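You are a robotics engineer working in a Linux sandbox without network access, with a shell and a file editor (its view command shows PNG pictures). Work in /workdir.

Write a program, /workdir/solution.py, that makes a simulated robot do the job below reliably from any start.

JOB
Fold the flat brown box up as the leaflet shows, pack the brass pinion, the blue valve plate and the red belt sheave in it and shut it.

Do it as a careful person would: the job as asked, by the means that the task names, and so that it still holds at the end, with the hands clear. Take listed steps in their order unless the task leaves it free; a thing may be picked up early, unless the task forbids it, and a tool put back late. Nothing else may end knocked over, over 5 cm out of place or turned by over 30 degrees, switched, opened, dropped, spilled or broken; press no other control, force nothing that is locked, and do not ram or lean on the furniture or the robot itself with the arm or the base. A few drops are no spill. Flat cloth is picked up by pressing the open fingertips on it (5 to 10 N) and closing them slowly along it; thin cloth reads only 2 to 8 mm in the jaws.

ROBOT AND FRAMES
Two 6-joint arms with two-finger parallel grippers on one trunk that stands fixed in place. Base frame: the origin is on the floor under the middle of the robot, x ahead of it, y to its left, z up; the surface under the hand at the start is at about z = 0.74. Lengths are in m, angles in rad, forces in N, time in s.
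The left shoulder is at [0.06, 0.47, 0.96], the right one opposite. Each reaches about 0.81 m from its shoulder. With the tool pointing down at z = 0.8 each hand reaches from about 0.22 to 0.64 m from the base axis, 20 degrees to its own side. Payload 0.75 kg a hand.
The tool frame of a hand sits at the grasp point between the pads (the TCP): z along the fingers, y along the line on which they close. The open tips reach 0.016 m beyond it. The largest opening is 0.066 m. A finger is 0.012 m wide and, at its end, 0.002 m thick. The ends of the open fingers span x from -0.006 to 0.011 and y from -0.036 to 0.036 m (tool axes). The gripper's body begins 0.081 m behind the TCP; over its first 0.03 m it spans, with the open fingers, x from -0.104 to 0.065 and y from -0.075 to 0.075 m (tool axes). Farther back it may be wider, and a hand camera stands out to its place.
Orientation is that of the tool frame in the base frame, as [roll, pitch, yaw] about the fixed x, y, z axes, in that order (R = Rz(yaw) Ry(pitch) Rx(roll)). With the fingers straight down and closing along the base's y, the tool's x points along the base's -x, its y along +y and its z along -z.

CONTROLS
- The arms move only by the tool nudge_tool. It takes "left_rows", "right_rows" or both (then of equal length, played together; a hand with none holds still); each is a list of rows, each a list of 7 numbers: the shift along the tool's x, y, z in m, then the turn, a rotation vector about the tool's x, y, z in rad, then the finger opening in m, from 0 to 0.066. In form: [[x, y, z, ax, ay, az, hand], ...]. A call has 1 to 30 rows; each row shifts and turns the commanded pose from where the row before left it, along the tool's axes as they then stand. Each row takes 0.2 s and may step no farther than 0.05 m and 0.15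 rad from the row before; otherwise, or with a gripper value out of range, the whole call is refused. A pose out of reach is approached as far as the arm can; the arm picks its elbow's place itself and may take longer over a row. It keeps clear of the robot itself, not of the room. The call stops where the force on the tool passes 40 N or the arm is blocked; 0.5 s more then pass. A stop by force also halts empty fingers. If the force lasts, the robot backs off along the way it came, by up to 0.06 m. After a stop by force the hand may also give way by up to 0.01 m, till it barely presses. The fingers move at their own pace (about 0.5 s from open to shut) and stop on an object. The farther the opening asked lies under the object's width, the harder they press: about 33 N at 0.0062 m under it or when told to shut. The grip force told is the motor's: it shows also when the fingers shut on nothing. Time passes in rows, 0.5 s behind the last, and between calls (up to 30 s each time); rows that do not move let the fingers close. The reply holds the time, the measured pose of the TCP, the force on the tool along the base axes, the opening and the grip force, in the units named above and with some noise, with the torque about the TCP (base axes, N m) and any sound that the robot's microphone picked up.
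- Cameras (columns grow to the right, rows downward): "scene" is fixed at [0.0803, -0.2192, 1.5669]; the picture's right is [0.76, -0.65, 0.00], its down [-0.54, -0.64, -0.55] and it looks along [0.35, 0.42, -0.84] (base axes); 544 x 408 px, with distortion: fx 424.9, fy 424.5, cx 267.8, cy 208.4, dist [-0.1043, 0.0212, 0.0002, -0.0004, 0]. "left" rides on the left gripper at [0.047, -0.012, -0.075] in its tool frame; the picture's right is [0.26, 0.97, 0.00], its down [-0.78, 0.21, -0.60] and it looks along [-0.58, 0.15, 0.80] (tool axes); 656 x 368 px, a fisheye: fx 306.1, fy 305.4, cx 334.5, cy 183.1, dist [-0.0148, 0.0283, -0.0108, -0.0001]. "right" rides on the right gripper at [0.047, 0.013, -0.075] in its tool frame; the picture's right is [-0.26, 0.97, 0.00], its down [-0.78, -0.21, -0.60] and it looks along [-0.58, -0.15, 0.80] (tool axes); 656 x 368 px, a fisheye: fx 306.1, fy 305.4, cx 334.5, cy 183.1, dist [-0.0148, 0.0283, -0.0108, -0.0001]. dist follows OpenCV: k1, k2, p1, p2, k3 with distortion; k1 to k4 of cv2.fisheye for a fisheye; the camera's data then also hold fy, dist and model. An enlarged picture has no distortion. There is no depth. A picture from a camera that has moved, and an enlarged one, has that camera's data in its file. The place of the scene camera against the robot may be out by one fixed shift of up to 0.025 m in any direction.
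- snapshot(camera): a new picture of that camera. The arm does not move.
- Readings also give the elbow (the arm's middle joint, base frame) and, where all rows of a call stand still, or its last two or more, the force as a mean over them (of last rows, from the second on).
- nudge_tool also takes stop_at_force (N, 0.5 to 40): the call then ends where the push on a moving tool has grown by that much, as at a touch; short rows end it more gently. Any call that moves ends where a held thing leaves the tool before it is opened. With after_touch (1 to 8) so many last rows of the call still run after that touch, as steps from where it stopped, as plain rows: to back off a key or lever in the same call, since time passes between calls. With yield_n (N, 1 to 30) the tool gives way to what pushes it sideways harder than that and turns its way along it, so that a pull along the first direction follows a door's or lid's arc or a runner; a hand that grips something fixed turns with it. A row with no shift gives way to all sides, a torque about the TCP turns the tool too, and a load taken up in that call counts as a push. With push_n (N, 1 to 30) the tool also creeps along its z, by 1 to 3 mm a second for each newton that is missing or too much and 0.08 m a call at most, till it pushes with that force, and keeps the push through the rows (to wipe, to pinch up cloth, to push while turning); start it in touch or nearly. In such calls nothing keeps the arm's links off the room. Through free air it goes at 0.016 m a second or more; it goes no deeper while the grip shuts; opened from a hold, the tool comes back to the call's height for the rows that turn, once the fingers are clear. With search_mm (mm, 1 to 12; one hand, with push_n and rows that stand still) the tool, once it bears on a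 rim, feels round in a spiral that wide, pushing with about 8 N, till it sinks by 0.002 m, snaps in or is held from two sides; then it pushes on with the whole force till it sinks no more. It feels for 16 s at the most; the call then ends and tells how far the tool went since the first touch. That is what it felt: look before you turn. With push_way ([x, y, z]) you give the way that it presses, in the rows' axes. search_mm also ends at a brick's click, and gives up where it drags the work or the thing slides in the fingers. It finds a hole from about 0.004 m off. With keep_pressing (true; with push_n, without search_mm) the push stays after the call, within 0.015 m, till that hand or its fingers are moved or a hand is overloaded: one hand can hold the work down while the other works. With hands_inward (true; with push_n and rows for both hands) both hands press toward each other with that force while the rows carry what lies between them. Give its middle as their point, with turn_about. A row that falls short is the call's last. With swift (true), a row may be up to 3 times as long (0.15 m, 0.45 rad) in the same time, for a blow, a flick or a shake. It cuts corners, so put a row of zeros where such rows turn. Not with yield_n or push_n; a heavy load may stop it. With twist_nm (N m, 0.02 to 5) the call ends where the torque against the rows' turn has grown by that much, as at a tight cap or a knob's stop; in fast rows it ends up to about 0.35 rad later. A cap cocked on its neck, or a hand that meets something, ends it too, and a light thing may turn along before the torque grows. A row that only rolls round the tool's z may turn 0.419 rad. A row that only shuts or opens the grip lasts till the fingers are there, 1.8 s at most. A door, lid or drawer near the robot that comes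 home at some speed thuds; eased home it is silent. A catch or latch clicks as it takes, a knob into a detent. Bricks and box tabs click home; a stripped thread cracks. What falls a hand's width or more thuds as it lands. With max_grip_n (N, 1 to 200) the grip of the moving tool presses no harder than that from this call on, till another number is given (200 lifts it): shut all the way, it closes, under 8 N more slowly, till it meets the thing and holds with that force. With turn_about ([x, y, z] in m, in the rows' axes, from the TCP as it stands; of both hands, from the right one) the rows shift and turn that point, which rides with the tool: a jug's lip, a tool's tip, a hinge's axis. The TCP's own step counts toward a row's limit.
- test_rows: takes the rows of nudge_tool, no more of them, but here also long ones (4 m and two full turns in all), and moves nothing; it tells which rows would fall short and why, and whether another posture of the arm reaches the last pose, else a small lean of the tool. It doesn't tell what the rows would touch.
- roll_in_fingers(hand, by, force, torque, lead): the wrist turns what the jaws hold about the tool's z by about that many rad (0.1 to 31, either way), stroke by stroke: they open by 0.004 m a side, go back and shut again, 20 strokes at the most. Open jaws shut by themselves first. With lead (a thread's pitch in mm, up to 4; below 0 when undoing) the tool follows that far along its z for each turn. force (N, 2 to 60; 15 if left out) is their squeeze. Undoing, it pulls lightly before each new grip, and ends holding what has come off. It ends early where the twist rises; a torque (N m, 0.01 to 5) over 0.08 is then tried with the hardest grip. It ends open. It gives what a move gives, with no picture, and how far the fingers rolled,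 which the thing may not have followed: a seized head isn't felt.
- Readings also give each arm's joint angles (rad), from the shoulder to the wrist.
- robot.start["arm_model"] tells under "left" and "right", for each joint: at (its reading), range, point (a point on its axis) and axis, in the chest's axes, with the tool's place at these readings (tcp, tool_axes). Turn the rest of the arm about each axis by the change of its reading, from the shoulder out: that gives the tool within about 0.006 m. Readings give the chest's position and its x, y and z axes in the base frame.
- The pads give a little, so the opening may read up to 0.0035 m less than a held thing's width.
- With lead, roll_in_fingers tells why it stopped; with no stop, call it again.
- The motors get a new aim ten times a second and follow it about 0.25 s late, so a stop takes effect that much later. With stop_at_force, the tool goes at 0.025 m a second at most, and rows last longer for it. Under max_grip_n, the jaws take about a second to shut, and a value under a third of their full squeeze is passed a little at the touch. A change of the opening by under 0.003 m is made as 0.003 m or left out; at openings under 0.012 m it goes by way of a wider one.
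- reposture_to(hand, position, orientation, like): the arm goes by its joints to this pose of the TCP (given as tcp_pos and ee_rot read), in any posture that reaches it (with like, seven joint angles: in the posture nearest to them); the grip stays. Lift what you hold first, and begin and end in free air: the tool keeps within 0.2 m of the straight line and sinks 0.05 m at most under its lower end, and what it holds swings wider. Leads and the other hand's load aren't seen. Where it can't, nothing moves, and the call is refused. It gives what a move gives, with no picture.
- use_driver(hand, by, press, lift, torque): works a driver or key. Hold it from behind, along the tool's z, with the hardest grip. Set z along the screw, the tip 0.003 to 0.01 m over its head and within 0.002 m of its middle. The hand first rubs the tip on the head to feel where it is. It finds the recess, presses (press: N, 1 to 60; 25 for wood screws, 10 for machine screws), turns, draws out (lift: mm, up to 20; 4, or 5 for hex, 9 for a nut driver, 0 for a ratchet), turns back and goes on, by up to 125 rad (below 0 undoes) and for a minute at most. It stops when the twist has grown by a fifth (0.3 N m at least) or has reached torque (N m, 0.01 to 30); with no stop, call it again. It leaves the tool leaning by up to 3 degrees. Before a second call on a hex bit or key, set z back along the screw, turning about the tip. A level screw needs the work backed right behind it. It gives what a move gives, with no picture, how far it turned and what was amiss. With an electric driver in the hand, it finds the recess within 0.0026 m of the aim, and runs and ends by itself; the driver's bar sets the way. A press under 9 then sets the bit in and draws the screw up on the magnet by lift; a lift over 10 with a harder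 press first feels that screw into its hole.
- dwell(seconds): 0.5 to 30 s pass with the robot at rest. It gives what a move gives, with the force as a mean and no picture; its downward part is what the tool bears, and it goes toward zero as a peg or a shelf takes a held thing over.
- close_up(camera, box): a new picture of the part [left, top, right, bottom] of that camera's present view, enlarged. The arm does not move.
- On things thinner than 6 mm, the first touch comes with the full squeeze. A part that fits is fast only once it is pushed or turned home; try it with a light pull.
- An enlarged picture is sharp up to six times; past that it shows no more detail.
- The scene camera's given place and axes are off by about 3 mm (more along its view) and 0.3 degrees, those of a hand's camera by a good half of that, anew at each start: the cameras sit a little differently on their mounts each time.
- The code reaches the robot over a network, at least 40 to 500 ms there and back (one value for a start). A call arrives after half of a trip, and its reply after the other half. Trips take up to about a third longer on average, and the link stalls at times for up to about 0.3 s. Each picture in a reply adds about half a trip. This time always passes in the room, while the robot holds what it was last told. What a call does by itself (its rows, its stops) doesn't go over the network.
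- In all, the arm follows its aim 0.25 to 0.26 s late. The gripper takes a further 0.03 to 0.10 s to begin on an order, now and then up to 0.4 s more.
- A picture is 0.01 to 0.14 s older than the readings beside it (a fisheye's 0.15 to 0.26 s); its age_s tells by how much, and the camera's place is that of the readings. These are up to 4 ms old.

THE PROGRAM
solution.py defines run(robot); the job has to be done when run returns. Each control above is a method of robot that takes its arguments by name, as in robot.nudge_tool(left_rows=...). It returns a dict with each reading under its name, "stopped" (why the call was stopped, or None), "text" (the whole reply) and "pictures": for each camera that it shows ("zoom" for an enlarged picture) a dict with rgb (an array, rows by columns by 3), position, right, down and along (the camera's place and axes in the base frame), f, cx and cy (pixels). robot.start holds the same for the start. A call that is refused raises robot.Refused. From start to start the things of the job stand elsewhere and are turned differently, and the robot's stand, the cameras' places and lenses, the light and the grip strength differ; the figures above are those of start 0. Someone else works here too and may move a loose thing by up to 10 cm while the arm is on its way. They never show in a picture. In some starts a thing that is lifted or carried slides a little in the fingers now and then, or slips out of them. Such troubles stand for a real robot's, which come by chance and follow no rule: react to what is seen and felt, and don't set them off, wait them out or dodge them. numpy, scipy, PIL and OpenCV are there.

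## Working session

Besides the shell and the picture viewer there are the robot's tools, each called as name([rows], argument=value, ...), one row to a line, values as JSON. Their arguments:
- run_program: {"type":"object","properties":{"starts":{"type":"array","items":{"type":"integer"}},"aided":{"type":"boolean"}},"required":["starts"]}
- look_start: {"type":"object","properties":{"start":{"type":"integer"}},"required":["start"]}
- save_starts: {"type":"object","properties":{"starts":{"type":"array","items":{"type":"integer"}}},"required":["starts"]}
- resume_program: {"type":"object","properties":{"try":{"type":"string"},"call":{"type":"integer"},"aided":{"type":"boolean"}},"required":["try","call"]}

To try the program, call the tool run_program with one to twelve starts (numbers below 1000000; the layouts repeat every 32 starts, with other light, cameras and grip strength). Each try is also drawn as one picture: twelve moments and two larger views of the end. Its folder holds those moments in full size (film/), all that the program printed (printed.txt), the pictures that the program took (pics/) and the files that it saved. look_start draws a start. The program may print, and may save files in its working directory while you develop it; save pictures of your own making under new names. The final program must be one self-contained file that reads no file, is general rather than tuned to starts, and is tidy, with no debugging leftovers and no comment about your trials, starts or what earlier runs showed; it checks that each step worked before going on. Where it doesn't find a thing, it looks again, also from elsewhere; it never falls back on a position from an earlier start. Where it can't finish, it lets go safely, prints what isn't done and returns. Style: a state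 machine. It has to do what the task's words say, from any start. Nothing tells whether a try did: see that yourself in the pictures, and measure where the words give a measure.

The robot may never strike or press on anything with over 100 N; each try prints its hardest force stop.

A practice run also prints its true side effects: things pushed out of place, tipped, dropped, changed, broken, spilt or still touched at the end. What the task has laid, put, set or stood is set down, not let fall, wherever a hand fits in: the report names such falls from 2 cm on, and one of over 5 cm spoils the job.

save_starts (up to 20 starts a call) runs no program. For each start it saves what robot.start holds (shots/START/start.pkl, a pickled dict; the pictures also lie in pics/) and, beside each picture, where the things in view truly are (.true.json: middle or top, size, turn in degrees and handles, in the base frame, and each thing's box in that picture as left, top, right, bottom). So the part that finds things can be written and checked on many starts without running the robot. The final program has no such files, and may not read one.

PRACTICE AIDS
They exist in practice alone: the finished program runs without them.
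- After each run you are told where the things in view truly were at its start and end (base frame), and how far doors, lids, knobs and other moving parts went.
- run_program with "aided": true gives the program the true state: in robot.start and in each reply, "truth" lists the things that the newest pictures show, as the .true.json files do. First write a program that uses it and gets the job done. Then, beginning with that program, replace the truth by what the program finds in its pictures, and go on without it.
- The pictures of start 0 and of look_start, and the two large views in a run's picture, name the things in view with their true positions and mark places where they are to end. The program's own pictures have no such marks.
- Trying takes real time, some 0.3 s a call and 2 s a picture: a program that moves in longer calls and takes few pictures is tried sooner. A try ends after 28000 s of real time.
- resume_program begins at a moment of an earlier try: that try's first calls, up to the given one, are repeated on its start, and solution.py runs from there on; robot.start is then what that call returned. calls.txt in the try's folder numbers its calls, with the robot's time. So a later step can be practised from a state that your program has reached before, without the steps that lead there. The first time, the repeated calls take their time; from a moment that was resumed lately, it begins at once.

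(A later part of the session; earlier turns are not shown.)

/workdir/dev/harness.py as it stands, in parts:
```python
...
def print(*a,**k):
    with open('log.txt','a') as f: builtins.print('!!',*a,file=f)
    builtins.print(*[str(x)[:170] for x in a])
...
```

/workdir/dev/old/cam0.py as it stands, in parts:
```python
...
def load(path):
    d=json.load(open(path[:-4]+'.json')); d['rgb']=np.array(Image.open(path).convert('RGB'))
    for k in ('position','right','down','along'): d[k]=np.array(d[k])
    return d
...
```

```bash
cd /workdir; sed -n 330,567p dev/50_job.py; cat dev/60_pack.py
```

```text
            return Flap(self.box, name, along, width, self.tool(*lean), opening)

        for _ in range(8):
            if self.box.angle[name] >= least:
                return
            if self.box.angle[name] < 7:
                arm.line(flap(*lifting).tip(0, width / 1000 + 0.009) + 0.02 * UP, flap(*lifting).axes, OPEN, pace=0.025)
                self.raise_edge(arm, holder, flap(*lifting), 14, 35)
                self.let_down(arm, holder, flap(*lifting))
                self.box.angle[name] = 16
                self.look(folds=[sweep(name, 0, 60)])
                continue
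            self.bend(arm, flap(*bending), peak, moment)
            ears = [ear for ear in CREASES if PANELS[ear][0] == name]
            self.box.angle.update({name: goal, **dict.fromkeys(ears, -20)})
            self.look(folds=[sweep(name, 0, 120)] + [sweep(ear, -60, 30) for ear in ears])
            if self.box.angle[name] > goal - 25:
                peak = min(172, peak + (goal - self.box.angle[name]) / KEPT)
        raise Trouble(f"the {name} does not stay up")


class Folding(Card):
    """From the blank to the tray."""

    def fold_side(self, sign):
        lean = (-11 * sign, -22 if sign > 0 else -12, 180 + 10 * sign)
        self.straighten()
        if sign < 0:
            self.hover(self.left, self.box.at(0, 110, 0), self.tool(*lean), OPEN)
        self.pin(self.right, -40 if sign > 0 else 30, -20, self.tool(6, 32, 0))
        self.shift(self.right, 0.385 if sign > 0 else 0.425, 0.085)
        self.hover(self.left, self.box.at(112 * sign, 5, 0), self.tool(*lean), OPEN)
        self.check_hold(self.right)
        self.fold_up(SIDES[sign] + " side", 45, (5, lean, OPEN), (50, lean, OPEN), 83, 88, 0.24)

    def fold_ear(self, arm, name, axes, peak):
        """Comes down astride the ear and sweeps it round the corner; low at first, or the side would tip in."""
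        side, (_, v), _, outline = PANELS[name]
        u = PANELS[side][1][0]
        radius = (max(abs(corner[1] - v) for corner in outline) - 15) / 1000

        def way(degrees):
            return self.box.way(-np.sign(u) * sin(degrees), np.sign(v) * cos(degrees), 0)

        def pose(degrees, clear=0.0):
            along, inward = way(degrees), way(degrees + 90)
            height, opening = np.interp(degrees, (60, 110), (13, 26)), np.interp(degrees, (-30, 20), (OPEN, 0.036))
            corners = finger_corners(axes, self.box.way(u, 0, 0), opening, (42 - height) / 1000)
            tip = self.box.at(u, v, height) + (radius - corners[::2].mean(0) @ along) * along
            return tip - (max(corners @ inward) + HALF + clear) * inward, axes, opening

        first = min(self.box.angle[name], 0) - 8
        self.hover(arm, *pose(first, 0.005))
        arm.line(*pose(first, 0.005), pace=0.015)
        self.probe('down')  #dev
        for degrees in np.linspace(first, peak, 24):
            push = np.interp(degrees, (first, first + 30, 150), (0, 1.5, 2.5))
            arm.line(*pose(degrees), force=push * way(degrees + 90))
        arm.wait(16)
        self.probe('ear')  #dev
        for degrees in np.linspace(peak - 15, 70, 4):
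            arm.line(*pose(degrees), force=np.zeros(3))
        self.tracker.expect({name: 90, side: self.box.angle[side] - 4}, 5)

    def fold_ears(self, end):
        arm, holder = (self.left, self.right) if end == "back" else (self.right, self.left)
        ears = [f"{side} {end} ear" for side in ("near", "far")]

        def step_back():
            self.hover(arm, self.box.at(0, 130 * arm.side, 0), self.tool(*EAR_LEANS["near", end]), 0.036)

        self.straighten()
        step_back()
        if end == "back":
            self.pin(holder, 0, -35, self.tool(0, 32, 0))
            self.shift(holder, 0.40, 0.08)
        else:
            self.pin(holder, 0, 35, self.tool(0, -30, 180))
            self.shift(holder, 0.385, 0.015)
        for _ in range(6):
            step_back()
            self.check_hold(holder, [sweep(ear, -45, 90) for ear in ears])
            out = [ear for ear in ears if self.box.angle[ear] < 45]
            self.tracker.expect({ear: 90 for ear in ears if ear not in out}, 2)
            if not out:
                return
            side = out[0].split()[0]
            self.fold_ear(arm, out[0], self.tool(*EAR_LEANS[side, end]), 170 if side == "far" else 162)
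        raise Trouble(f"the {end} ears do not turn in")

    def square_side(self, arm, sign):
        """Pushes a side upright until its ears stand on the base."""
        axes, out, opening = self.tool(*EAR_LEANS[SIDES[sign], "front"]), self.box.way(sign, 0, 0), 0.036
        finger = axes[:, 1] * np.sign(axes[:, 1] @ out) * opening / 2
        outside, against = (self.box.at(sign * u, -40, 38) - finger for u in (109, 93))
        self.hover(arm, outside, axes, opening)
        arm.line(outside, pace=0.015)
        arm.line(against, force=-3 * out, rows=4)
        arm.wait(3)
        self.probe('square')  #dev
        arm.line((outside + against) / 2, force=np.zeros(3), rows=2)
        self.rise(arm)
        self.tracker.expect({SIDES[sign] + " side": 89}, 3)

    def front_spot(self, wall, top, inner, radius):
        """Where a point of the inner wall's outer face is at these angles: mm inside the wall's crease and over it."""
        folded = self.box.copy({"front wall": wall, "wall top": top, "inner wall": inner})
        return folded.local(folded.on("inner wall", 0, -128.2 - radius, -1.5))[1:] + (76.5, -1.5)

    def kink_front(self, arm, holder):
        """Lifts the inner wall's edge and pushes it on, so that the wall top takes a set."""
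        flap = Flap(self.box, "front wall", 0, 96, arm.target[1], OPEN)
        self.raise_edge(arm, holder, flap, 14, 12)
        for angles in np.linspace((3, 12, 11), (1, 40, 14), 10)[1:]:
            a, b = self.front_spot(*angles, 44.3)
            arm.line(self.box.at(0, a - 76.5, b + 0.5) - flap.finger, force=-13 * flap.spoke(angles.sum() - 20))
        arm.wait(3)
        self.probe('kinked')  #dev
        self.let_down(arm, holder, flap)
        self.tracker.expect(FRONT_SHAPES[1], 3)

    def at_front(self, arm, a, b, elevation, gap, push, shut=False, **how):
        """Moves the front fingertip a mm inside the front wall's crease and b mm over it."""
        centre = self.box.at(0, a - 76.5 - gap / 2 * sin(elevation), b + 1.5 - gap / 2 * cos(elevation))
        arm.line(centre, self.tool(0, 90 - elevation, 90), 0.0 if shut else gap / 1000, self.box.way(0, *push), **how)

    def raise_front(self, arm):
        """The front finger gets under the inner wall's edge and raises the wall against the ears."""
        go, now = partial(self.at_front, arm), np.array([self.box.angle[crease] for crease in FRONT])

        def behind(angles):
            edge, face = (self.front_spot(*angles, r) for r in (44.3, np.interp(sum(angles), (90, 120), (29, 22))))
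            share = np.interp(sum(angles), (70, 100), (0, 1))
            return np.maximum((1 - share) * (edge + (1, -16)) + share * face, (-100, 3))

        a, b = behind(now)
        go(a - 15, b + 30, 58, 0, (0, 0))
        go(a - 11, b, 58, 0, (0, 0))
        go(a, b, 58, 0, (4, 0), rows=3)
        self.probe('under')  #dev
        for more in np.r_[2:9:2, np.arange(88 - now[0], 9, -5)[::-1]]:
            angles = now + (more, min(14, 1.4 * more), min(7, 0.7 * more))
            tilt = max(70, sum(angles))
            go(*behind(angles), 58, np.interp(angles[0], (45, 88), (0, 66)), 4.5 * np.array([sin(tilt), cos(tilt)]))

    def raise_curled(self, arm):
        """The rear finger raises a wall that has sprung back, while the front finger keeps over the inner wall."""
        def go(wall, a, b, push):
            slope = np.interp(wall, (48, 88), (35, 58))
            tip = a - 24 * cos(wall) + 66 * sin(slope), b + 24 * sin(wall) + 66 * cos(slope)
            self.at_front(arm, *tip, slope, 66, (push, 0))

        first = self.box.angle["front wall"]
        go(first, -60, 40, 0)
        go(first, -45, 0, 0)
        arm.wait(1)
        for share in np.linspace(0, 1, 10):
            go(first + share * (90 - first), -1.5, 0, 8 * share)
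            self.probe('c')  #dev

    def roll_over(self, arm):
        """The front finger rolls the inner wall over the ears; the rear finger keeps the front wall upright."""
        for turn in np.arange(145, self.box.angle["wall top"] + self.box.angle["inner wall"] + 23, -6.5)[::-1]:
            top = min(92, turn - 12)
            spot = self.front_spot(90, top, turn - top, np.interp(turn, (105, 140), (22, 29)))
            elevation, rear = np.interp(turn, (80, 150), (58, 87)), np.interp(turn, (85, 100, 130), (-30, -12, -1.5))
            push = np.interp(turn, (35, 55, 120, 180), (6, 10, 10, 8)) * np.array([max(0, cos(turn)), -max(0.3, sin(turn))])
            self.at_front(arm, *spot, elevation, min(66, (spot[0] - rear) / sin(elevation)), push)
        self.probe('rolled')  #dev

    def seat_tabs(self, arm):
        """Pinches the double wall and rocks it, which lifts the tabs over the base and into their slots."""
        for _ in range(3):
            self.at_front(arm, 22.5, 9, 91, 24, (0, -2), rows=4)
            self.at_front(arm, 12, 9, 90, 14, (0, 0), shut=True, rows=5)
            self.at_front(arm, 9, 11, 79, 11, (0, 1), shut=True, rows=5)
            arm.wait(1)
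            self.at_front(arm, 8.5, 9, 88, 10, (0, -3), shut=True, rows=4)
            self.arms.play()
            self.probe('seated')  #dev
            if arm.opening < 0.011:
                break
        thin = 0.006 < arm.opening < 0.011
        for _ in range(3 * thin):
            self.at_front(arm, 8.5, 9, 84, 10, (0, 0), shut=True, rows=3)
            self.at_front(arm, 8.5, 8, 97, 10, (0, -18), shut=True, rows=5)
            arm.wait(1)
            arm.line(force=np.zeros(3), rows=2)
            self.at_front(arm, 11.5, 9, 94, 16, (0, 0), rows=2)
            self.at_front(arm, 11.5, 9, 84, 16, (0, 0), rows=2)
            self.arms.play()
            self.probe('pushed')  #dev
            if self.arms.clicks:
                break
        arm.line(opening=0.03 if thin else OPEN, force=np.zeros(3), rows=3)
        self.rise(arm, SAFE + 0.04)

    def lift_front(self, arm, holder):
        """Brings the inner wall's edge high enough for a finger to get under it."""
        lean = (8, 16, 80)
        self.hover(arm, self.box.at(0, -150, 100), self.tool(*lean), OPEN)
        self.look()
        for _ in range(5):
            if self.box.on("inner wall", 0, -172.5)[2] > TABLE + 0.009:
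                return
            arm.line(self.box.at(0, -150, 30), self.tool(*lean))
            self.kink_front(arm, holder)
            self.look(folds=[sweep("wall top", 0, 60)])
        raise Trouble("the front wall's edge does not come up")

    def fold_front(self):
        arm, holder = self.right, self.left
        self.straighten()
        self.hover(arm, self.box.at(0, -130, 110), self.tool(*EAR_LEANS["near", "front"]), 0.036)
        self.pin(holder, 0, 38, self.tool(0, -30, 180))
        self.shift(holder, 0.385, 0.055)
        self.check_hold(holder)
        if self.box.angle["front wall"] < 30:
            for sign in SIDES:
                self.square_side(arm, sign)
            self.lift_front(arm, holder)
        if self.box.angle["inner wall"] < 70:
            self.arms.clicks = 0
            (self.raise_front if self.box.angle["front wall"] < 30 else self.raise_curled)(arm)
            self.probe('upright')  #dev
            self.roll_over(arm)
        if not self.arms.clicks:
            self.seat_tabs(arm)
        self.look(folds=[FRONT_SHAPES[3:]])
        if self.box.angle["inner wall"] < 70:
            raise Trouble("the front wall has sprung back")
        self.tracker.expect(FRONT_SHAPES[-1], 1)
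        self.pin(arm, 0, -71, self.tool(10, -2, 0), 20, 49)
        self.rise(arm)
        self.arms.play()
        self.probe('pressed')  #dev
        if not self.arms.clicks:
            raise Trouble("the front wall's tabs did not click home")


LEAN = 15
BODY = np.array([(x, y, -0.094) for x in (-0.034, 0.03) for y in (-0.075, 0.075)]
                + [(0.064, y, -0.084) for y in (-0.028, 0.028)] + [(-0.118, y, -0.096) for y in (-0.022, 0.022)])
LOOKOUTS = [(0.27, -0.32), (0.28, -0.12), (0.42, -0.34), (0.36, 0.0),
            (0.34, -0.24), (0.44, -0.16), (0.32, -0.4), (0.25, -0.22)]
PARKING = [np.array([x, y, TABLE + THICK]) for x in np.arange(0.32, 0.57, 0.02) for y in (-0.23, -0.27, -0.31)]


def leaning(heading):
    """Tool axes that lean toward a heading and close across it."""
    return rz(heading) @ ry(-np.radians(LEAN)) @ DOWN


class Packing(Hands):
    """Finding, taking and placing the parts, with the right hand."""

    def survey(self, *needed):
        """Finds the parts; for those needed it looks again from elsewhere."""
        missing = set(needed)
        for lookout in [None] + LOOKOUTS:
            if lookout:
                point = np.array([*lookout, TABLE + 0.2])
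                self.hover(self.right, point, self.upright(self.right, point, 0), OPEN, point[2])
            self.arms.play()
            views = self.view(self.right), self.view()
            for part in self.parts:
                near, far = (part.find(view, self.box) for view in views)
                share, place, yaw = near if near[0] > min(0.7, far[0]) else far
                self.found(part, near, far)  #dev
                if share > 0.55:
                    part.place, part.yaw = place, yaw
                    missing.discard(part)
            if not missing:
                return
        raise Trouble(f"the {missing.pop().name} is not to be seen")

    def room(self, part, points, box=True):
        """How far these points keep from the other parts and from the box."""
        outlines = [other.footprint for other in self.parts if other is not part] + ([self.box.footprint] if box else [])
        return min(-cv2.pointPolygonTest(np.float32(outline), (point[0], point[1]), True)
                   for outline in outlines for point in points)

    def footing(self, part, place):
        """How far the part would keep from the table's edges there."""
        return min(place[:2] - self.brink) - part.radius

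    def grip(self, part, place):
        """The room that the handiest grip on the part would have there, and the tool's axes for it."""
        shoulder, grips = self.right.shoulder, []
        outward = np.arctan2(*(place - shoulder)[1::-1])
        for turn in np.radians(np.arange(-90, 91, 15)) if part.round else [wrap(2 * (part.yaw - outward)) / 2]:
            axes = leaning(outward + turn)
            tip = place - 0.013 * UP
            fingers = [tip + side * 0.036 * axes[:, 1] for side in (-1, 1)]
            room = min(0.572 - np.linalg.norm(tip - (HAND + TIP[2]) * axes[:, 2] - shoulder),
                       (tip + BODY @ axes.T)[:, 0].min() - 0.19,
                       self.room(part, fingers, self.box.angle["far side"] > 45) - 0.012, 0.02)
            grips.append((room - 0.002 * abs(turn), axes))
        return max(grips, key=lambda grip: grip[0])

    def approach(self, part, axes, opening):
        """Goes over a part and tells whether it still lies there."""
        expected = part.place
        self.hover(self.right, expected - 0.075 * axes[:, 2] + 0.012 * axes[:, 0], axes, opening)
        self.survey(part)
        return np.linalg.norm(part.place - expected) < 0.015

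    def back_off(self, part):
        """Rises from a part and looks where it lies now."""
        arm = self.right
        self.rise(arm)
        tip, axes = arm.target
        arm.line(tip + 0.04 * axes[:, 0] + 0.02 * UP, opening=OPEN)
        self.survey(part)

    def slide(self, part, goal):
        """Draws a part over its support with the fingertips on its top."""
        arm = self.right
        first, last = (self.upright(arm, place, 0) if part.place[0] > 0.3 else ry(0.35) @ DOWN
                       for place in (part.place, goal))
        if self.approach(part, first, 0.022):
            arm.line(part.place + 0.025 * UP)
            self.land(arm, part.place - 0.001 * UP, 8)
            self.probe('on')  #dev
            way = (goal - part.place) * (1, 1, 0)
            arm.line(force=arm.last.force + 3 * unit(way))
            arm.line(arm.target[0] + way, last, pace=0.012)
            arm.wait(1)
            self.probe('slid')  #dev
            self.back_off(part)

    def handier(self, part):
        """A place near the part, with a free way to it, where it is easier to take."""
        def worth(goal):
            clear = min(self.room(part, np.linspace(part.place, goal, 5)[1:]) - part.radius, self.footing(part, goal))
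            return min(self.grip(part, goal)[0], 0.01) + min(clear, 0.005) - 0.05 * np.linalg.norm(goal - part.place)

        return max((part.place + far * np.array([*way, 0]) for far in (0.03, 0.06, 0.09) for way in CIRCLE), key=worth)

    def pick(self, part):
        """Tries to take a part and tells whether the fingers hold it."""
        arm = self.right
        room, axes = self.grip(part, part.place)
        if room < 0:
            self.slide(part, self.handier(part))
            return False
        if not self.approach(part, axes, OPEN):
            return False
        axes = axes if part.round else self.grip(part, part.place)[1]
        tip = part.place - 0.012 * UP + 0.002 * np.cross(axes[:, 1], UP)
        arm.line(tip + 0.025 * UP, axes, pace=0.02)
        arm.line(tip, pace=0.008)
        arm.wait(1)
        self.probe('down')  #dev
        arm.wait(5, 0.0)
        self.arms.play()
        self.probe('shut')  #dev
        if abs(arm.opening - part.width) < 0.006:
            return True
        arm.wait(3, OPEN)
        self.back_off(part)
        return False

    def set_down(self, tip, axes):
        """Takes the held part there: low over the table, and higher only at the tray's walls."""
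        arm = self.right
        start, was = arm.target
        over_box = 0.07 if self.box.angle["far side"] > 45 else 0.04
        for share in np.linspace(0, 1, 2 + int(np.linalg.norm(tip - start) / 0.028)):
            point = start + share * (tip - start)
            apart = max(np.abs(self.box.local(point)[:2]) - (92, 77))
            point[2] = TABLE + np.interp(apart, (65, 95), (over_box, 0.04))
            arm.line(point, was @ rotation(share * rotvec(was.T @ axes)), pace=0.03)
        arm.line(tip + 0.015 * UP, pace=0.015)
        arm.line(tip, pace=0.005)
        arm.line(force=-3 * UP, rows=2)
        self.arms.play(carrying=True)
        self.probe('set')  #dev

    def carry(self, part, goal, heading):
        """Takes the part in the fingers to a place of its top's middle, or back if the way is barred."""
        arm = self.right
        tip, axes = arm.target
        try:
            self.set_down(goal + (tip[2] - part.place[2]) * UP, leaning(heading))
        except Trouble as trouble:
            print(f"Carrying the {part.name}: {trouble}")
            if arm.opening > part.width - 0.008:
                self.set_down(tip, axes)
        arm.line(opening=part.width + 0.012, force=np.zeros(3), rows=4)
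        self.back_off(part)

    def park(self, part):
        """Puts a part aside, clear of the ground that the folding takes."""
        def worth(goal):
            room = min(self.room(part, [goal]), 3 * self.footing(part, goal), 0.07)
            return room - 0.03 * np.linalg.norm(goal - part.place)

        for _ in range(8):
            if part.footprint[:, 1].max() < -0.185 and self.grip(part, part.place)[0] > 0:
                return
            if self.pick(part):
                goal = max(PARKING, key=worth)
                self.carry(part, goal, np.arctan2(*(goal - self.right.shoulder)[1::-1]))
        raise Trouble(f"the {part.name} could not be put aside")

    def pack(self, part):
        for _ in range(8):
            u, v, _ = self.box.local(part.place)
            if np.hypot(u - part.spot[0], v - part.spot[1]) < 12:
                return
            if abs(u) < 88 and abs(v) < 72:
                self.slide(part, self.box.at(*part.spot, 21))
            elif self.pick(part):
                self.carry(part, self.box.at(*part.spot, 21), self.box.yaw + np.pi / 2)
        raise Trouble(f"the {part.name} could not be packed")

    def clear_ground(self):
        self.stand_by(self.left)
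        self.survey(*self.parts)
        for part in sorted(self.parts, key=lambda part: part.place[1]) + self.parts:
            self.park(part)

    def pack_all(self):
        self.stand_by(self.right)
        self.look()
        self.survey(*self.parts)
        for part in self.parts * 2:
            self.pack(part)
```

```bash
cd /workdir; cat dev/70_lid.py dev/80_job.py; cat dev/harness.py dev/plans.py dev/load.py
```

```text
CLOSING = [{"back wall": 87, "lid": lid} for lid in range(92, 70, -4)]
LID_SHAPES = CLOSING + [{"back wall": wall, "lid": lid} for wall in range(0, 64, 9) for lid in range(0, 61, 5)]
EDGE_LEAN = (8, -18, 100)


class Undone(Trouble):
    """The work of an earlier state has to be done again."""

    def __init__(self, text, state):
        super().__init__(text)
        self.state = state


class Shutting(Card):
    """From the tray to the shut box."""

    def tow(self, x, y, slack=0.015):
        """Takes the front wall between the fingers and slides the tray there, square to the robot."""
        site = self.site(x, y, 0.0)
        for _ in range(5):
            if np.linalg.norm(self.box.origin - site.origin) < slack and abs(self.box.yaw) < 5 * slack:
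                return
            near = np.linalg.norm(self.box.at(-30, -73, 290) - self.right.shoulder) < 0.59
            arm, goal = (self.right, site) if near else (self.left, self.site(0.37, 0.07, 0.0))
            self.stand_by(self.left if near else self.right)
            self.hover(arm, self.box.at(0, -73, 0), self.tool(8, 0, 90), 0.05, SAFE if near else TABLE + 0.22)
            self.look(folds=[LID_SHAPES])
            arm.line(self.box.at(0, -73, 62), self.tool(8, 0, 90))
            arm.line(self.box.at(0, -73, 30), pace=0.012)
            arm.wait(5, 0.004)
            self.arms.play()
            self.probe('wall')  #dev
            if 0.006 < arm.opening < 0.013:
                self.box.origin, self.box.axes = goal.origin.copy(), goal.axes
                arm.line(self.box.at(0, -73, 30), self.tool(8, 0, 90), pace=0.01)
                arm.wait(2)
            arm.wait(3, 0.05)
            self.rise(arm, TABLE + (0.1 if near else 0.22))
            self.look(8, 4, [LID_SHAPES])
        raise Trouble("the tray does not come along")

    def astride(self, arm, point, finger, lean, opening, push, **how):
        """Moves the front (-1) or rear (1) fingertip of a hand that opens along the box to a point."""
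        across = self.box.way(0, cos(lean), sin(lean))
        arm.line(point - finger * across * opening / 2, self.tool(0, lean, 90), opening, self.box.way(0, *push), **how)

    def lift_lid(self, arm, holder):
        """Brings the lid's edge high enough for a finger to get under it."""
        for _ in range(5):
            if self.box.on("flap", 0, 302)[2] > TABLE + 0.014:
                return
            flap = Flap(self.box, "back wall", 0, 225.5, self.tool(*EDGE_LEAN), OPEN)
            self.raise_edge(arm, holder, flap, 11, 29)
            self.let_down(arm, holder, flap)
            self.look(folds=[sweep("lid", 0, 30)])
        raise Trouble("the lid's edge does not come up")

    def lead_lid(self, arm, slopes, places):
        """Swings the lid up with one finger, which is at these places on it at these slopes.

        While the back wall rises the finger has to move outward, or the lid's crease would buckle instead."""
        box = self.box
        back, first = box.angle["back wall"], box.angle["back wall"] + box.angle["lid"]
        behind = max(box.local(box.on("flap", 0, v))[1] for v in (265, 302)) + 12 + 20 * sin(first)
        _, v, w = np.maximum(box.local(box.on("lid", 0, np.interp(first, slopes, places), -16)), (0, -100, 5))
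        self.hover(arm, box.at(0, behind - 16, w + 45), self.tool(0, -60, 90), OPEN, TABLE + 0.12)
        self.astride(arm, box.at(0, behind, w + 15), 1, -60, OPEN, (0, 0), pace=0.025)
        self.astride(arm, box.at(0, behind, w), 1, -60, OPEN, (0, 0), pace=0.008)
        self.astride(arm, box.at(0, v, w), 1, -60, OPEN, (0, 0), pace=0.01)
        self.probe('under')  #dev
        for slope in np.arange(slopes[-1], first, -4.5)[::-1]:
            wall = np.interp(slope, (first, max(112, first + 40)), (back, 90))
            box.angle.update({"back wall": wall, "lid": slope - wall})
            spot = box.on("lid", 0, np.interp(slope, slopes, places), -1.5)
            self.astride(arm, spot, 1, -60, OPEN, (-1.2 * sin(slope), 1.2 * cos(slope)), pace=0.03)
            if len(arm.steps) > 3: self.probe(f'sw {slope:.0f}x')  #dev

    def raise_back(self):
        """Swings the lid up until the back wall stands against the ears."""
        arm, holder = self.left, self.right
        self.stand_by(arm)
        self.tow(0.39, -0.01)
        if self.box.on("flap", 0, 302)[2] < TABLE + 0.05:
            self.hover(arm, self.box.at(0, 230, 0), self.tool(*EDGE_LEAN), OPEN)
        self.pin(holder, 0, 0, self.tool(0, 26, 0))
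        self.check_hold(holder)
        self.lift_lid(arm, holder)
        self.lead_lid(arm, (30, 90, 112), (276, 289, 289))
        arm.wait(6)
        self.probe('top')  #dev
        for slope, radius in [(slope, 210) for slope in range(100, 39, -10)] + [(35, 260)]:
            spot = self.box.at(0, 76.5 + radius * cos(slope), radius * sin(slope))
            self.astride(arm, spot, 1, -60, OPEN, (0, 0), pace=0.045)
        self.arms.level()
        self.rise(holder, TABLE + 0.12)
        self.box.angle.update({"back wall": 38, "lid": 12})
        self.look(folds=[LID_SHAPES])
        if self.box.angle["back wall"] < 15:
            raise Trouble("the back wall did not come up")

    def lay_lid(self, u, v):
        """The right hand presses the lid down on the table and holds it there."""
        arm = self.right
        angles = {crease: self.box.angle[crease] for crease in ("back wall", "lid")}
        path = [self.box.copy({crease: angle * share for crease, angle in angles.items()}).on("lid", u, v, 3)
                for share in np.linspace(1.3, 0, 3 + int(abs(sum(angles.values())) / 4))]
        self.hover(arm, path[0], self.tool(0, 26, 0), 0.0)
        for tip in path:
            arm.line(tip)
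        self.probe('laid')  #dev
        self.land(arm, self.box.at(u, v, 2), 25)
        self.tracker.expect(dict.fromkeys(angles, 0), 0.5)

    def fold_wing(self, sign):
        wing, lean = SIDES[sign] + " wing", (-11 * sign, -28 if sign > 0 else -22, 180 + 10 * sign)
        self.stand_by(self.left)
        self.tow(0.39 if sign > 0 else 0.435, -0.11)
        self.lay_lid(0, 148 if sign > 0 else 140)
        self.arms.level()
        self.hover(self.left, self.box.at(0, 280, 0), self.tool(*lean), OPEN)
        self.hover(self.left, self.box.at(100 * sign, 195, 0), self.tool(*lean), OPEN)
        self.check_hold(self.right, [sweep(wing, 0, 120)] if self.box.angle[wing] > 5 else ())
        self.fold_up(wing, 38.5, (195, lean, OPEN), (222, lean, 0.03), 90.5, 95, 0.14)

    def fold_flap(self):
        """The flap is left half way: its spring is what keeps the lid shut."""
        self.tow(0.435, -0.11, 0.04)
        self.hover(self.left, self.box.at(0, 310, 0), self.tool(*EDGE_LEAN), OPEN)
        self.arms.level()
        self.lay_lid(-25, 178)
        self.look()
        self.fold_up("flap", 37, (5, EDGE_LEAN, OPEN), (40, (0, -26, 90), 0.024), 42, 50, 0.2)

    def on_flap(self, lid, flap, radius):
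        """The place on the flap's outer face, so many mm from its crease, with the back wall upright."""
        return self.box.copy({"back wall": 90, "lid": lid, "flap": flap}).on("flap", 0, 265 + radius, -1.5)

    def lower_lid(self, arm, holder):
        """Swings the lid over the tray. The hand on the rim then goes round the flap to a place over it."""
        self.lead_lid(arm, (30, 95, 115, 145), (240, 247, 247, 233))
        self.probe('swend')  #dev
        box = self.box
        for share in (0.8, 0.6, 0.4, 0.2, 0):
            self.astride(arm, box.on("lid", 0, 226 + 7 * share, -1.5), 1, -60, share * OPEN, (-0.5, -0.9))
        self.probe('swshut')  #dev
        self.arms.level()
        holder.line(force=np.zeros(3), rows=2)
        holder.line(box.at(0, -76, 56), pace=0.008)
        holder.line(box.at(0, -150, 80), pace=0.03)
        self.arms.level()
        self.astride(arm, box.copy({"lid": 61}).on("lid", 0, 225, -1.5), 1, -60, 0.0, (-0.5, -0.9), rows=4)
        self.astride(holder, box.at(0, -165, 125), -1, 22, 0.036, (0, 0), pace=0.03)
        self.astride(holder, box.at(0, -140, 135), -1, 22, 0.036, (0, 0))
        self.tracker.expect({"back wall": 88}, 1)
        self.tracker.expect({"lid": 65}, 3)
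        if self.tracker.misfit(self.check_hold(arm)) > 0.1:
            raise Trouble("the lid has slipped off the finger")
        self.probe('swung')  #dev
        if self.lid_under(arm) < 58:
            raise Undone("the lid meets something on its way down", State.FAR_WING)

    def lid_under(self, arm):
        """The angle of the lid, as told by the fingertips on it."""
        _, v, w = self.box.local(arm.pose[0])
        return np.degrees(np.arctan2(76.5 - v, w - 48))

    def tuck_flap(self, arm, other):
        """One finger bends the flap in behind the front wall, the other keeps the lid down; the other hand backs the box."""
        box, go = self.box, partial(self.astride, arm)
        lid, rest = self.lid_under(other), box.angle["flap"]
        go(self.on_flap(lid, rest, 19) + box.way(0, -0.01, 0.02), -1, 22, 0.036, (0, 0))
        go(self.on_flap(lid, rest, 19), -1, 22, 0.036, (0, 0), pace=0.007)
        go(self.on_flap(lid + 1, rest + 14, 19), -1, 22, 0.036, (1.2, -1), rows=4)
        self.arms.level()
        self.probe('taken')  #dev
        other.line(other.target[0] + box.way(0, 0.025, 0.01), force=np.zeros(3), rows=2)
        other.line(box.at(0, 100, 75), self.tool(0, -45, 90), pace=0.035)
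        other.line(box.at(0, 95, 32), pace=0.02)
        other.line(box.at(0, 79, 32), force=box.way(0, -2, 0), pace=0.005)
        self.arms.level()
        self.probe('stop')  #dev
        go(self.on_flap(66, 105, 19), -1, 22, 0.036, (6, -2), rows=7)
        other.line(force=box.way(0, -5, 0), rows=7)
        arm.wait(2)
        self.probe('bent')  #dev
        for lid in np.linspace(66, 77, 7)[1:]:
            go(self.on_flap(lid, 105, 19), -1, np.interp(lid, (66, 72), (22, 18)), 0.036, (6, -2))
        arm.wait(2)
        self.probe('in')  #dev
        self.arms.level()
        other.line(force=box.way(0, -1, 0), rows=3)
        for share in np.linspace(0, 1, 4):
            go(box.at(0, -29, 64), 1, 16 - 16 * share, 0.036 + 0.01 * share, (4 * (1 - share), -2))
        self.probe('free')  #dev
        for share in np.linspace(0.2, 1, 5):
            go(box.at(0, -29, 64 - 16 * share), 1, 0, min(0.058, 0.046 + 0.02 * share), (0, -2))
        for force in range(2, 11):
            arm.line(force=-force * UP, rows=2)
            self.arms.play()
            self.probe('down')  #dev
            if box.local(arm.pose[0])[2] < 49:
                break

    def shut_lid(self):
        self.stand_by(self.left)
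        if self.box.angle["back wall"] < 75:
            self.tow(0.39, -0.01)
            self.pin(self.right, 0, -63, self.tool(0, 60, 90), 15, 47)
            self.check_hold(self.right, [LID_SHAPES] + [sweep("flap", 0, 90)] * int(self.box.angle["back wall"] > 20))
            if self.box.angle["flap"] < 42:
                raise Undone("the flap has been bent back", State.FLAP)
            self.lower_lid(self.left, self.right)
            self.tuck_flap(self.right, self.left)
            self.left.line(self.box.at(0, 110, 45), force=np.zeros(3))
        else:
            self.pin(self.right, 0, -45, self.tool(8, 0, 90), 6, 46)
        self.stand_by(self.left, self.right)
        self.left.wait(10)
        self.tracker.expect({**CLOSING[0], "flap": 87}, 4)
        scores = self.tracker.scan(self.look(8, 3, [LID_SHAPES]), CLOSING)
        self.note('shut', np.round(scores - scores.max()))  #dev
        if self.box.angle["back wall"] < 75 or scores[:2].max() < scores.max() - 300:
            raise Trouble("the lid did not stay down")


class State(Enum):
    FIND = "find the box"
    CLEAR = "put the parts aside"
    TURN = "turn the blank round"
    PLACE = "slide the box into reach"
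    FAR_SIDE = "fold up the far side"
    NEAR_SIDE = "fold up the near side"
    BACK_EARS = "turn in the back ears"
    FRONT_EARS = "turn in the front ears"
    FRONT_WALL = "roll the front wall over the ears"
    BACK_WALL = "raise the back wall"
    PACK = "pack the three parts"
    FAR_WING = "fold the lid's far wing"
    NEAR_WING = "fold the lid's near wing"
    FLAP = "fold the lid's flap"
    SHUT = "shut the lid"
    DONE = "done"


ORDER = list(State)
TRIES = 4
# The creases that a state may leave anywhere when it is broken off
LOOSE = {State.FAR_SIDE: [sweep("far side", 0, 120)],
         State.NEAR_SIDE: [sweep("near side", 0, 120)],
         State.FRONT_WALL: [FRONT_SHAPES],
         State.BACK_WALL: [LID_SHAPES],
         State.PACK: [LID_SHAPES],
         State.FAR_WING: [LID_SHAPES, sweep("far wing", 0, 120)],
         State.NEAR_WING: [LID_SHAPES, sweep("near wing", 0, 120)],
         State.FLAP: [LID_SHAPES, sweep("flap", 0, 90)],
         State.SHUT: [LID_SHAPES, sweep("flap", 30, 90)]}


class Job(Folding, Packing, Shutting):
    """The state machine. A step that has checked its work leads to the next state; one in trouble is done again."""

    def find_box(self):
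        """Finds the blank, then learns the errors of the arms by looking at it from several postures."""
        box, area = self.tracker.search([self.scene], 180, np.inf)
        self.note('area', area)  #dev
        if area < 0.046:
            self.stand_by(self.left, self.right)
            self.arms.play()
            box, area = self.tracker.search([self.view(arm) for arm in (None, *self.arms.both)], 180, np.inf)
        if area < 0.029:
            raise Trouble("the box is not to be seen")
        self.tracker.box = box
        self.tracker.loosen(30, 4)
        for lean, spin, height in ((0, 0, 0.20), (40, -80, 0.10), (15, 80, 0.12), (45, 20, 0.09)):
            for arm in self.arms.both:
                axes = rz(-arm.side * (1.0 + lean / 80)) @ ry(-np.radians(lean)) @ DOWN @ rz(np.radians(spin))
                arm.swing(np.array([0.38, 0.08 + 0.14 * arm.side, TABLE + height]), axes)
            self.look(0, 0, calibrating=True)

    def step(self, state):
        return {State.FIND: self.find_box,
                State.CLEAR: self.clear_ground,
                State.TURN: self.turn_round,
                State.PLACE: partial(self.line_up, 0.385, 0.09),
                State.FAR_SIDE: partial(self.fold_side, 1),
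                State.NEAR_SIDE: partial(self.fold_side, -1),
                State.BACK_EARS: partial(self.fold_ears, "back"),
                State.FRONT_EARS: partial(self.fold_ears, "front"),
                State.FRONT_WALL: self.fold_front,
                State.BACK_WALL: self.raise_back,
                State.PACK: self.pack_all,
                State.FAR_WING: partial(self.fold_wing, 1),
                State.NEAR_WING: partial(self.fold_wing, -1),
                State.FLAP: self.fold_flap,
                State.SHUT: self.shut_lid}[state]

    def let_go(self, folds):
        """Takes both hands off the work and looks at it afresh."""
        for escape in (0, 0.015, 0.03, 0.03):
            with suppress(Trouble, self.robot.Refused):
                for arm in self.arms.both:
                    arm.steps = []
                    tip, opening = arm.target[0], arm.opening + 0.014 * (arm.opening > 0.002)
                    arm.line(tip + escape * unit(arm.home - tip), opening=opening, pace=0.04)
                    arm.line(force=np.zeros(3), rows=3)
                self.stand_by(self.left, self.right)
                self.look(20, 5, folds)
                return

    def run(self, state=State.FIND):
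        troubles = Counter()
        while state is not State.DONE and troubles[state] < TRIES:
            self.entered(state)  #dev
            try:
                self.step(state)()
                state = ORDER[ORDER.index(state) + 1]
            except (Trouble, self.robot.Refused) as trouble:
                print(f"Trying to {state.value}: {trouble}")
                troubles[state] += 1
                self.let_go(LOOSE.get(state, ()))
                if isinstance(trouble, Undone) and troubles[state] < TRIES:
                    state = trouble.state
        left = [later.value for later in ORDER[ORDER.index(state):-1]]
        print("Not done: " + ", ".join(left) if left else "The box is folded, packed and shut.")


class Counted:
    angles={}; seen={}; things={}
    def __init__(s, robot, n=0): s._r=robot; s.start=robot.start; s.Refused=robot.Refused; s.n=n
    def __getattr__(s,k):
        f=getattr(s._r,k)
        def g(**kw):
            s.n+=1; r=f(**kw); s.angles.update(true_angles(r)); s.things.update(truth(r))
            if 'flat brown box' in truth(r): s.seen['truth']=r['truth']
            if 'clock' in r: s.seen['clock']=r['clock']
            if r.get('heard'): log('   HEARD',s.n,r['heard'])
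            return r
        return g
import builtins, time as _time
VERBOSE=False; STOP=None; _t0=_time.time()
def log(*a):
    with open('log.txt','a') as f: builtins.print(*a,file=f)
    if VERBOSE: builtins.print(*a)
def print(*a,**k):
    with open('log.txt','a') as f: builtins.print('!!',*a,file=f)
    builtins.print(*[str(x)[:170] for x in a])
class Stop(BaseException): pass
def save(job,name):
    job.arms.play()
    r=job.robot; rep=job.arms.reply; job.arms.reply={k:v for k,v in rep.items() if k!='pictures'}
    def flat(o): return {k:v for k,v in o.__dict__.items() if k not in ('robot','arms','left','right','both','tracker','box','scene','parts','views')}
    pickle.dump(dict(n=r.n,parts=[(p.place,p.yaw) for p in job.parts],scene={k:v for k,v in job.scene.picture.items() if k!='rgb'},job=flat(job),arms=flat(job.arms),tracker=flat(job.tracker),box=flat(job.box),angles=dict(r.angles),left={**flat(job.left),'done':tuple(job.left.done)},right={**flat(job.right),'done':tuple(job.right.done)}),open(f'state_{r.n}_{name}.pkl','wb'))
    log(f'## call {r.n} {name} real {_time.time()-_t0:.0f}')
def entered(job,state):
    save(job,state.name)
    if state.name==STOP: raise Stop
Hands.entered=entered; Hands.note=lambda s,*a: log('  ',*a)
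def begin(robot,state=None):
    C=Counted(robot)
    if state:
        import base64; S=pickle.loads(base64.b64decode(state)); C.n=S['n']; C.angles.update(S.get('angles',{}))
        C.start={**S['arms']['reply'],'pictures':{'scene':{**S['scene'],'rgb':np.zeros((408,544,3),np.uint8)}}}
    job=Job(C); JOB[:]=[job]
    if state:
        for k,o in dict(job=job,arms=job.arms,left=job.left,right=job.right,tracker=job.tracker,box=job.box).items(): o.__dict__.update(S[k])
        for a in job.arms.both: a.done=Step(*a.done)
        for p,x in zip(job.parts,S.get('parts',[])): p.place,p.yaw=x
    return job
def whole(robot,first='FIND'):
    j=begin(robot,STATE)
    try: j.run(State[first])
    except Stop: pass
    print(' '.join(f"{SHORT[c]}={j.robot.angles.get(c,0):.0f}" for c in CREASES),f'real {_time.time()-_t0:.0f}')
    return j
def rep(job,tag,*arms):
    log('  ',tag,tdiff(job.arms.reply),*[f"| {a.name[0]} {np.round(job.box.local(a.pose[0])).astype(int)} e{np.round(job.box.axes.T@(a.pose[0]-a.target[0])*1000).astype(int)} F{np.round(job.box.axes.T@a.force).astype(int)} g{a.opening*1000:.1f}".replace('  ',' ').replace('[ ','[') for a in arms])
def zoom(job,name,size=0.13,at=(0,0,20)):
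    im=job.overview(job.box.at(*at),size).picture['rgb']; cv2.imwrite(f'z_{job.robot.n:03d}_{name}.png',np.asarray(im)[...,::-1])
def err(job):
    r=job.robot.seen; B=truth(r).get('flat brown box'); b=job.box
    s=f"t={r.get('clock',0):.0f} "
    if B: s+=f"d{np.round((b.origin[:2]-B['centre'][:2])*1000).astype(int)}{np.degrees(b.yaw)-B['yaw']:.0f} @{B['centre'][:2]}{B['yaw']:.0f}"+(f" TILT{B['tilt']}" if B['tilt'] else '')
    else: s+=f"est@{np.round(b.origin[:2],3)}{np.degrees(b.yaw):.0f}"
    for c,a in b.angle.items():
        t=job.robot.angles.get(c,0); was=job.said.get(c,(0,0))
        if abs(a-was[1])>=2 or abs(t-was[0])>=2: s+=f" {SHORT[c]}={t:.0f}/{a:.0f}"+(f"({job.tracker.doubt(c):.0f})" if job.tracker.doubt(c)>2.5 else ''); job.said[c]=t,a
    return s
_look=Hands.look
def look(self,*a,**k):
    n=self.robot.n; views=_look(self,*a,**k)
    ims=[draw(self.tracker,v) for v in views]; ims=[cv2.resize(i,(int(i.shape[1]*400/i.shape[0]),400),interpolation=cv2.INTER_AREA) for i in ims]
    cv2.imwrite(f'd_{self.robot.n:03d}.jpg',np.hstack(ims)[...,::-1])
    if not isinstance(next(iter(self.__dict__.setdefault('said',{}).values()),()),tuple): self.said={}
    log(f'look {self.robot.n}',self.fits,f'm{self.misfit:.2f}',err(self)); return views
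Hands.look=look
def probe(self,tag):
    if PROBE is True or str(tag).split()[0] in PROBE or not any(a.steps for a in self.arms.both):
        self.arms.play(); rep(self,tag,*([a for a in self.arms.both if a.done.force[2]>-14 and a.target[0][2]<TABLE+0.19] or self.arms.both))
        if str(tag).split()[0] in ZOOM and not str(tag).split()[-1].isdigit():
            zoom(self,str(tag).replace(' ','_'),0.16,(0,0,60))
            for a in self.arms.both: cv2.imwrite(f'z_{self.robot.n:03d}_{a.name}.png',np.asarray(self.view(a).picture['rgb'])[...,::-1])
Hands.probe=probe; PROBE=[]; ZOOM=[]
_told={}
def tdiff(r):
    B=truth(r).get('flat brown box',{}); now={SHORT[c]:round(a) for c,a in true_angles(r).items()}
    now={k:v for k,v in now.items() if abs(_told.get(k,0)-v)>=2}
    if B and (B['tilt'] or np.hypot(*np.subtract(B['centre'][:2],_told.get('xy',(0,0))))>0.0025): now['@']=f"{B['centre'][:2]}{B['yaw']:.0f}"+(f"T{B['tilt']}" if B['tilt'] else ''); _told['xy']=B['centre'][:2]
    _told.update(now); return ' '.join(f'{k}={v}' for k,v in now.items())
def halted(self,moving,stop): log('   HALT',stop[:40],[(a.name,np.round(a.force).tolist(),round(a.opening*1000,1)) for a in self.both])
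Arms.halted=halted
def found(self,part,near,far):
    T=self.robot.things.get(part.name)
    def f(x): return f"{x[0]:.2f}"+('' if x[1] is None or x[0]<0.5 else f"{np.round((x[1][:2]-T['centre'][:2])*1000).astype(int)}"+('' if part.round else f"{(np.degrees(x[2])-T['yaw']+90)%180-90:.0f}") if T else f"{np.round(x[1][:2],3)}")
    self.__dict__.setdefault('ftxt',[]).append(f"{part.paint} {T['centre'][:2] if T else ''} {f(near)} {f(far)}")
    if part is self.parts[-1]: log('  seen',self.robot.n,' | '.join(self.__dict__.pop('ftxt')))
Hands.found=found
EVERY=False
_take=Arms.take
def take(self,reply):
    _take(self,reply)
    if EVERY: rep(JOB[0],f'call {self.robot.n}',*self.both)
Arms.take=take; JOB=[]
# top-down montage of the start pictures: python3 dev/plans.py cell cols starts...
exec(open('/workdir/dev/load.py').read())
import pickle,sys,json
A=np.array([[0.10,-0.5],[0.95,0.6]]); cell=float(sys.argv[1]); cols=int(sys.argv[2]); ims=[]
for s in sys.argv[3:]:
    v=View(pickle.load(open(f'/workdir/shots/{s}/start.pkl','rb'))['pictures']['scene'],'scene')
    im=np.dstack([v.plan(v.rgb[...,c],TABLE,cell,A) for c in (2,1,0)]).clip(0,255).astype(np.uint8).copy()
    lim=v.table_limits(); print(s,np.round(lim,2),end=' '); im[v.plan(v.table,TABLE,cell,A)>0.5,1]+=40; im[max(0,int((lim[0]-A[0,0])/cell))]=(0,0,255); im[:,max(0,int((lim[1]-A[0,1])/cell))]=(0,0,255)
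    for x in (): im[int((x-A[0,0])/cell),::4]=(0,255,255) if x==0.3 else (255,255,255)
    im=im[::-1,::-1].copy(); cv2.putText(im,s,(3,14),0,0.5,(0,255,0),1); ims.append(im)
ims+=[ims[0]*0]*(-len(ims)%cols)
cv2.imwrite('/tmp/m.png',np.vstack([np.hstack(ims[i:i+cols]) for i in range(0,len(ims),cols)]))
import glob,sys,json
sys.path.insert(0,'/workdir/dev')
for f in sorted(glob.glob('/workdir/dev/[1-8]*.py'))+['/workdir/dev/dbg.py']: exec(compile(open(f).read(),f,'exec'))
from PIL import Image
from mont import mont
class Fake:
    def __init__(s,start): s.start=start
exec(open('/workdir/dev/geo.py').read())
```

```bash
cd /workdir; cat > /tmp/lay.py <<'E'
import json,glob,os,numpy as np
for s in sorted(int(x) for x in os.listdir('shots') if x.isdigit()):
    T={}
    for f in glob.glob(f'shots/{s}/pics/*.true.json'):
        d=json.load(open(f))
        items=d if isinstance(d,list) else d.get('things',d)
        for t in items: T[t['name']]=t
    def g(n,y=False):
        t=T.get(n)
        if not t: return '   ---      '
        c=t.get('centre') or t.get('top')
        return f"({c[0]:.2f},{c[1]:+.2f})"+(f"{t.get('yaw',0):5.0f}" if y else '')
    print(f'{s:3d} box',g('flat brown box',1),'leaf',g('leaflet',1),'pin',g('brass pinion'),'plate',g('blue valve plate',1),'sh',g('red belt sheave'),[n for n in T if not n.startswith(('flat brown','leaflet','brass pin','blue valve','red belt','goal'))])
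E
python3 /tmp/lay.py; python3 dev/plans.py 0.0025 3 26 28 29 27 30 31
```

```text
  0 box (0.44,+0.18)   21 leaf    ---       pin (0.35,-0.04) plate (0.38,-0.14)  -67 sh (0.46,-0.10) []
  1 box (0.41,+0.09)   23 leaf    ---       pin (0.32,-0.12) plate (0.58,-0.15)  159 sh (0.48,-0.10) []
  2 box (0.41,+0.21)   17 leaf    ---       pin (0.51,-0.18) plate (0.36,-0.10)   62 sh (0.36,-0.23) []
  3 box (0.47,+0.16)   10 leaf    ---       pin (0.26,-0.14) plate (0.34,-0.12)  -79 sh (0.57,-0.13) []
  4 box (0.39,+0.00)  -28 leaf    ---       pin (0.33,-0.30) plate (0.51,-0.22) -106 sh (0.58,-0.29) []
  5 box (0.50,+0.20)    3 leaf    ---       pin (0.34,-0.05) plate (0.48,-0.08) -146 sh (0.40,-0.18) []
  6 box (0.38,+0.32)    2 leaf    ---       pin (0.42,+0.00) plate (0.52,+0.03)   59 sh (0.47,-0.18) []
  7 box (0.35,+0.10)    3 leaf    ---       pin (0.54,-0.04) plate (0.53,-0.21)  -43 sh (0.43,-0.16) []
  8 box (0.47,+0.15)   29 leaf    ---       pin (0.42,-0.27) plate (0.65,-0.14)  161 sh (0.40,-0.17) []
  9 box (0.44,+0.17)  -11 leaf    ---       pin (0.44,-0.14) plate (0.35,-0.12)    0 sh (0.47,-0.30) []
 10 box (0.39,+0.08)  -37 leaf    ---       pin (0.28,-0.10) plate (0.39,-0.32)   -6 sh (0.55,-0.12) []
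 11 box (0.37,+0.24)  -39 leaf    ---       pin (0.51,-0.17) plate (0.48,-0.25)   -8 sh (0.47,-0.07) []
 12 box (0.33,+0.16)   19 leaf    ---       pin (0.52,-0.18) plate (0.30,-0.08) -106 sh (0.43,-0.18) []
 13 box (0.35,+0.12)   12 leaf    ---       pin (0.53,-0.10) plate (0.28,-0.16)  146 sh (0.38,-0.17) []
 14 box (0.42,+0.02)   -7 leaf    ---       pin (0.29,-0.28) plate (0.32,-0.19)   29 sh (0.60,-0.14) []
 15 box (0.43,+0.07)  -27 leaf    ---       pin (0.32,-0.19) plate (0.28,-0.27) -174 sh (0.43,-0.28) []
 16 box (0.34,+0.08)   -7 leaf    ---       pin (0.26,-0.12) plate (0.60,-0.05)  -10 sh (0.45,-0.13) []
 17 box (0.37,+0.18)   10 leaf    ---       pin (0.34,-0.10) plate (0.47,-0.11)  -64 sh (0.35,-0.20) []
 18 box (0.48,+0.19)   -6 leaf    ---       pin (0.55,-0.03) plate (0.35,-0.23) -127 sh (0.47,-0.20) []
 19 box (0.41,+0.19)   -3 leaf    ---       pin (0.42,-0.05) plate (0.51,-0.05)  -42 sh (0.61,-0.16) []
 20 box (0.39,+0.18)   -9 leaf    ---       pin (0.23,-0.14) plate (0.47,-0.10)  178 sh (0.31,-0.10) []
 21 box (0.39,+0.18)  -13 leaf    ---       pin (0.41,-0.06) plate (0.35,-0.17)  100 sh (0.65,-0.09) []
 22 box (0.41,+0.02)   33 leaf    ---       pin (0.53,-0.20) plate (0.61,-0.19)   90 sh (0.34,-0.20) []
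 23 box (0.47,+0.20)    9 leaf    ---       pin (0.58,-0.12) plate (0.47,-0.12)  179 sh (0.33,-0.08) []
 24 box (0.45,+0.10)    5 leaf    ---       pin (0.52,-0.19) plate (0.43,-0.16)   -5 sh (0.60,-0.15) []
 25 box (0.44,+0.12) -173 leaf    ---       pin (0.57,-0.26) plate (0.35,-0.18)  -91 sh (0.45,-0.29) []
 26 box (0.33,+0.16)   81 leaf (0.57,+0.55)  -47 pin (0.40,-0.05) plate (0.57,+0.26) -134 sh (0.52,+0.02) []
 27 box (0.42,+0.14)  -23 leaf    ---       pin (0.60,-0.18) plate (0.39,-0.09)   43 sh (0.52,-0.14) []
 28 box (0.35,+0.12)   67 leaf    ---       pin (0.42,-0.08) plate (0.60,-0.05) -155 sh (0.61,-0.21) []
 29 box (0.36,+0.30)  149 leaf    ---       pin (0.41,-0.15) plate (0.33,-0.22) -102 sh (0.52,+0.01) []
 30 box (0.41,+0.03)   -5 leaf    ---       pin (0.59,-0.09) plate (0.38,-0.18) -104 sh (0.57,-0.17) []
 31 box (0.40,+0.15)   20 leaf    ---       pin (0.51,-0.04) plate (0.42,-0.18)   55 sh (0.39,-0.07) []
 57 box (0.44,+0.12) -173 leaf    ---       pin (0.57,-0.26) plate (0.35,-0.18)  -91 sh (0.45,-0.29) []
 58 box (0.33,+0.16)   81 leaf    ---       pin (0.40,-0.05) plate (0.57,+0.26) -134 sh (0.52,+0.02) []
 60 box (0.35,+0.12)   67 leaf    ---       pin (0.42,-0.08) plate (0.60,-0.05) -155 sh (0.61,-0.21) []
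 61 box (0.36,+0.30)  149 leaf    ---       pin (0.41,-0.15) plate (0.33,-0.22) -103 sh (0.52,+0.01) []
 89 box (0.44,+0.12) -173 leaf    ---       pin (0.57,-0.26) plate (0.35,-0.18)  -91 sh (0.45,-0.29) []
 90 box (0.33,+0.16)   81 leaf    ---       pin (0.40,-0.05) plate (0.57,+0.26) -134 sh (0.52,+0.02) []
 92 box (0.35,+0.12)   67 leaf    ---       pin (0.42,-0.08) plate (0.60,-0.05) -155 sh (0.61,-0.21) []
 93 box (0.36,+0.30)  149 leaf    ---       pin (0.41,-0.15) plate (0.33,-0.22) -102 sh (0.52,+0.01) []
121 box (0.44,+0.12) -173 leaf    ---       pin (0.57,-0.26) plate (0.35,-0.18)  -91 sh (0.45,-0.29) []
153 box (0.44,+0.12) -173 leaf    ---       pin (0.57,-0.26) plate (0.35,-0.18)  -91 sh (0.45,-0.29) []
26 [ 0.15 -0.15] 28 [ 0.25 -0.4 ] 29 [ 0.17 -0.49] 27 [ 0.24 -0.52] 30 [ 0.24 -0.53] 31 [ 0.25 -0.48] 
```

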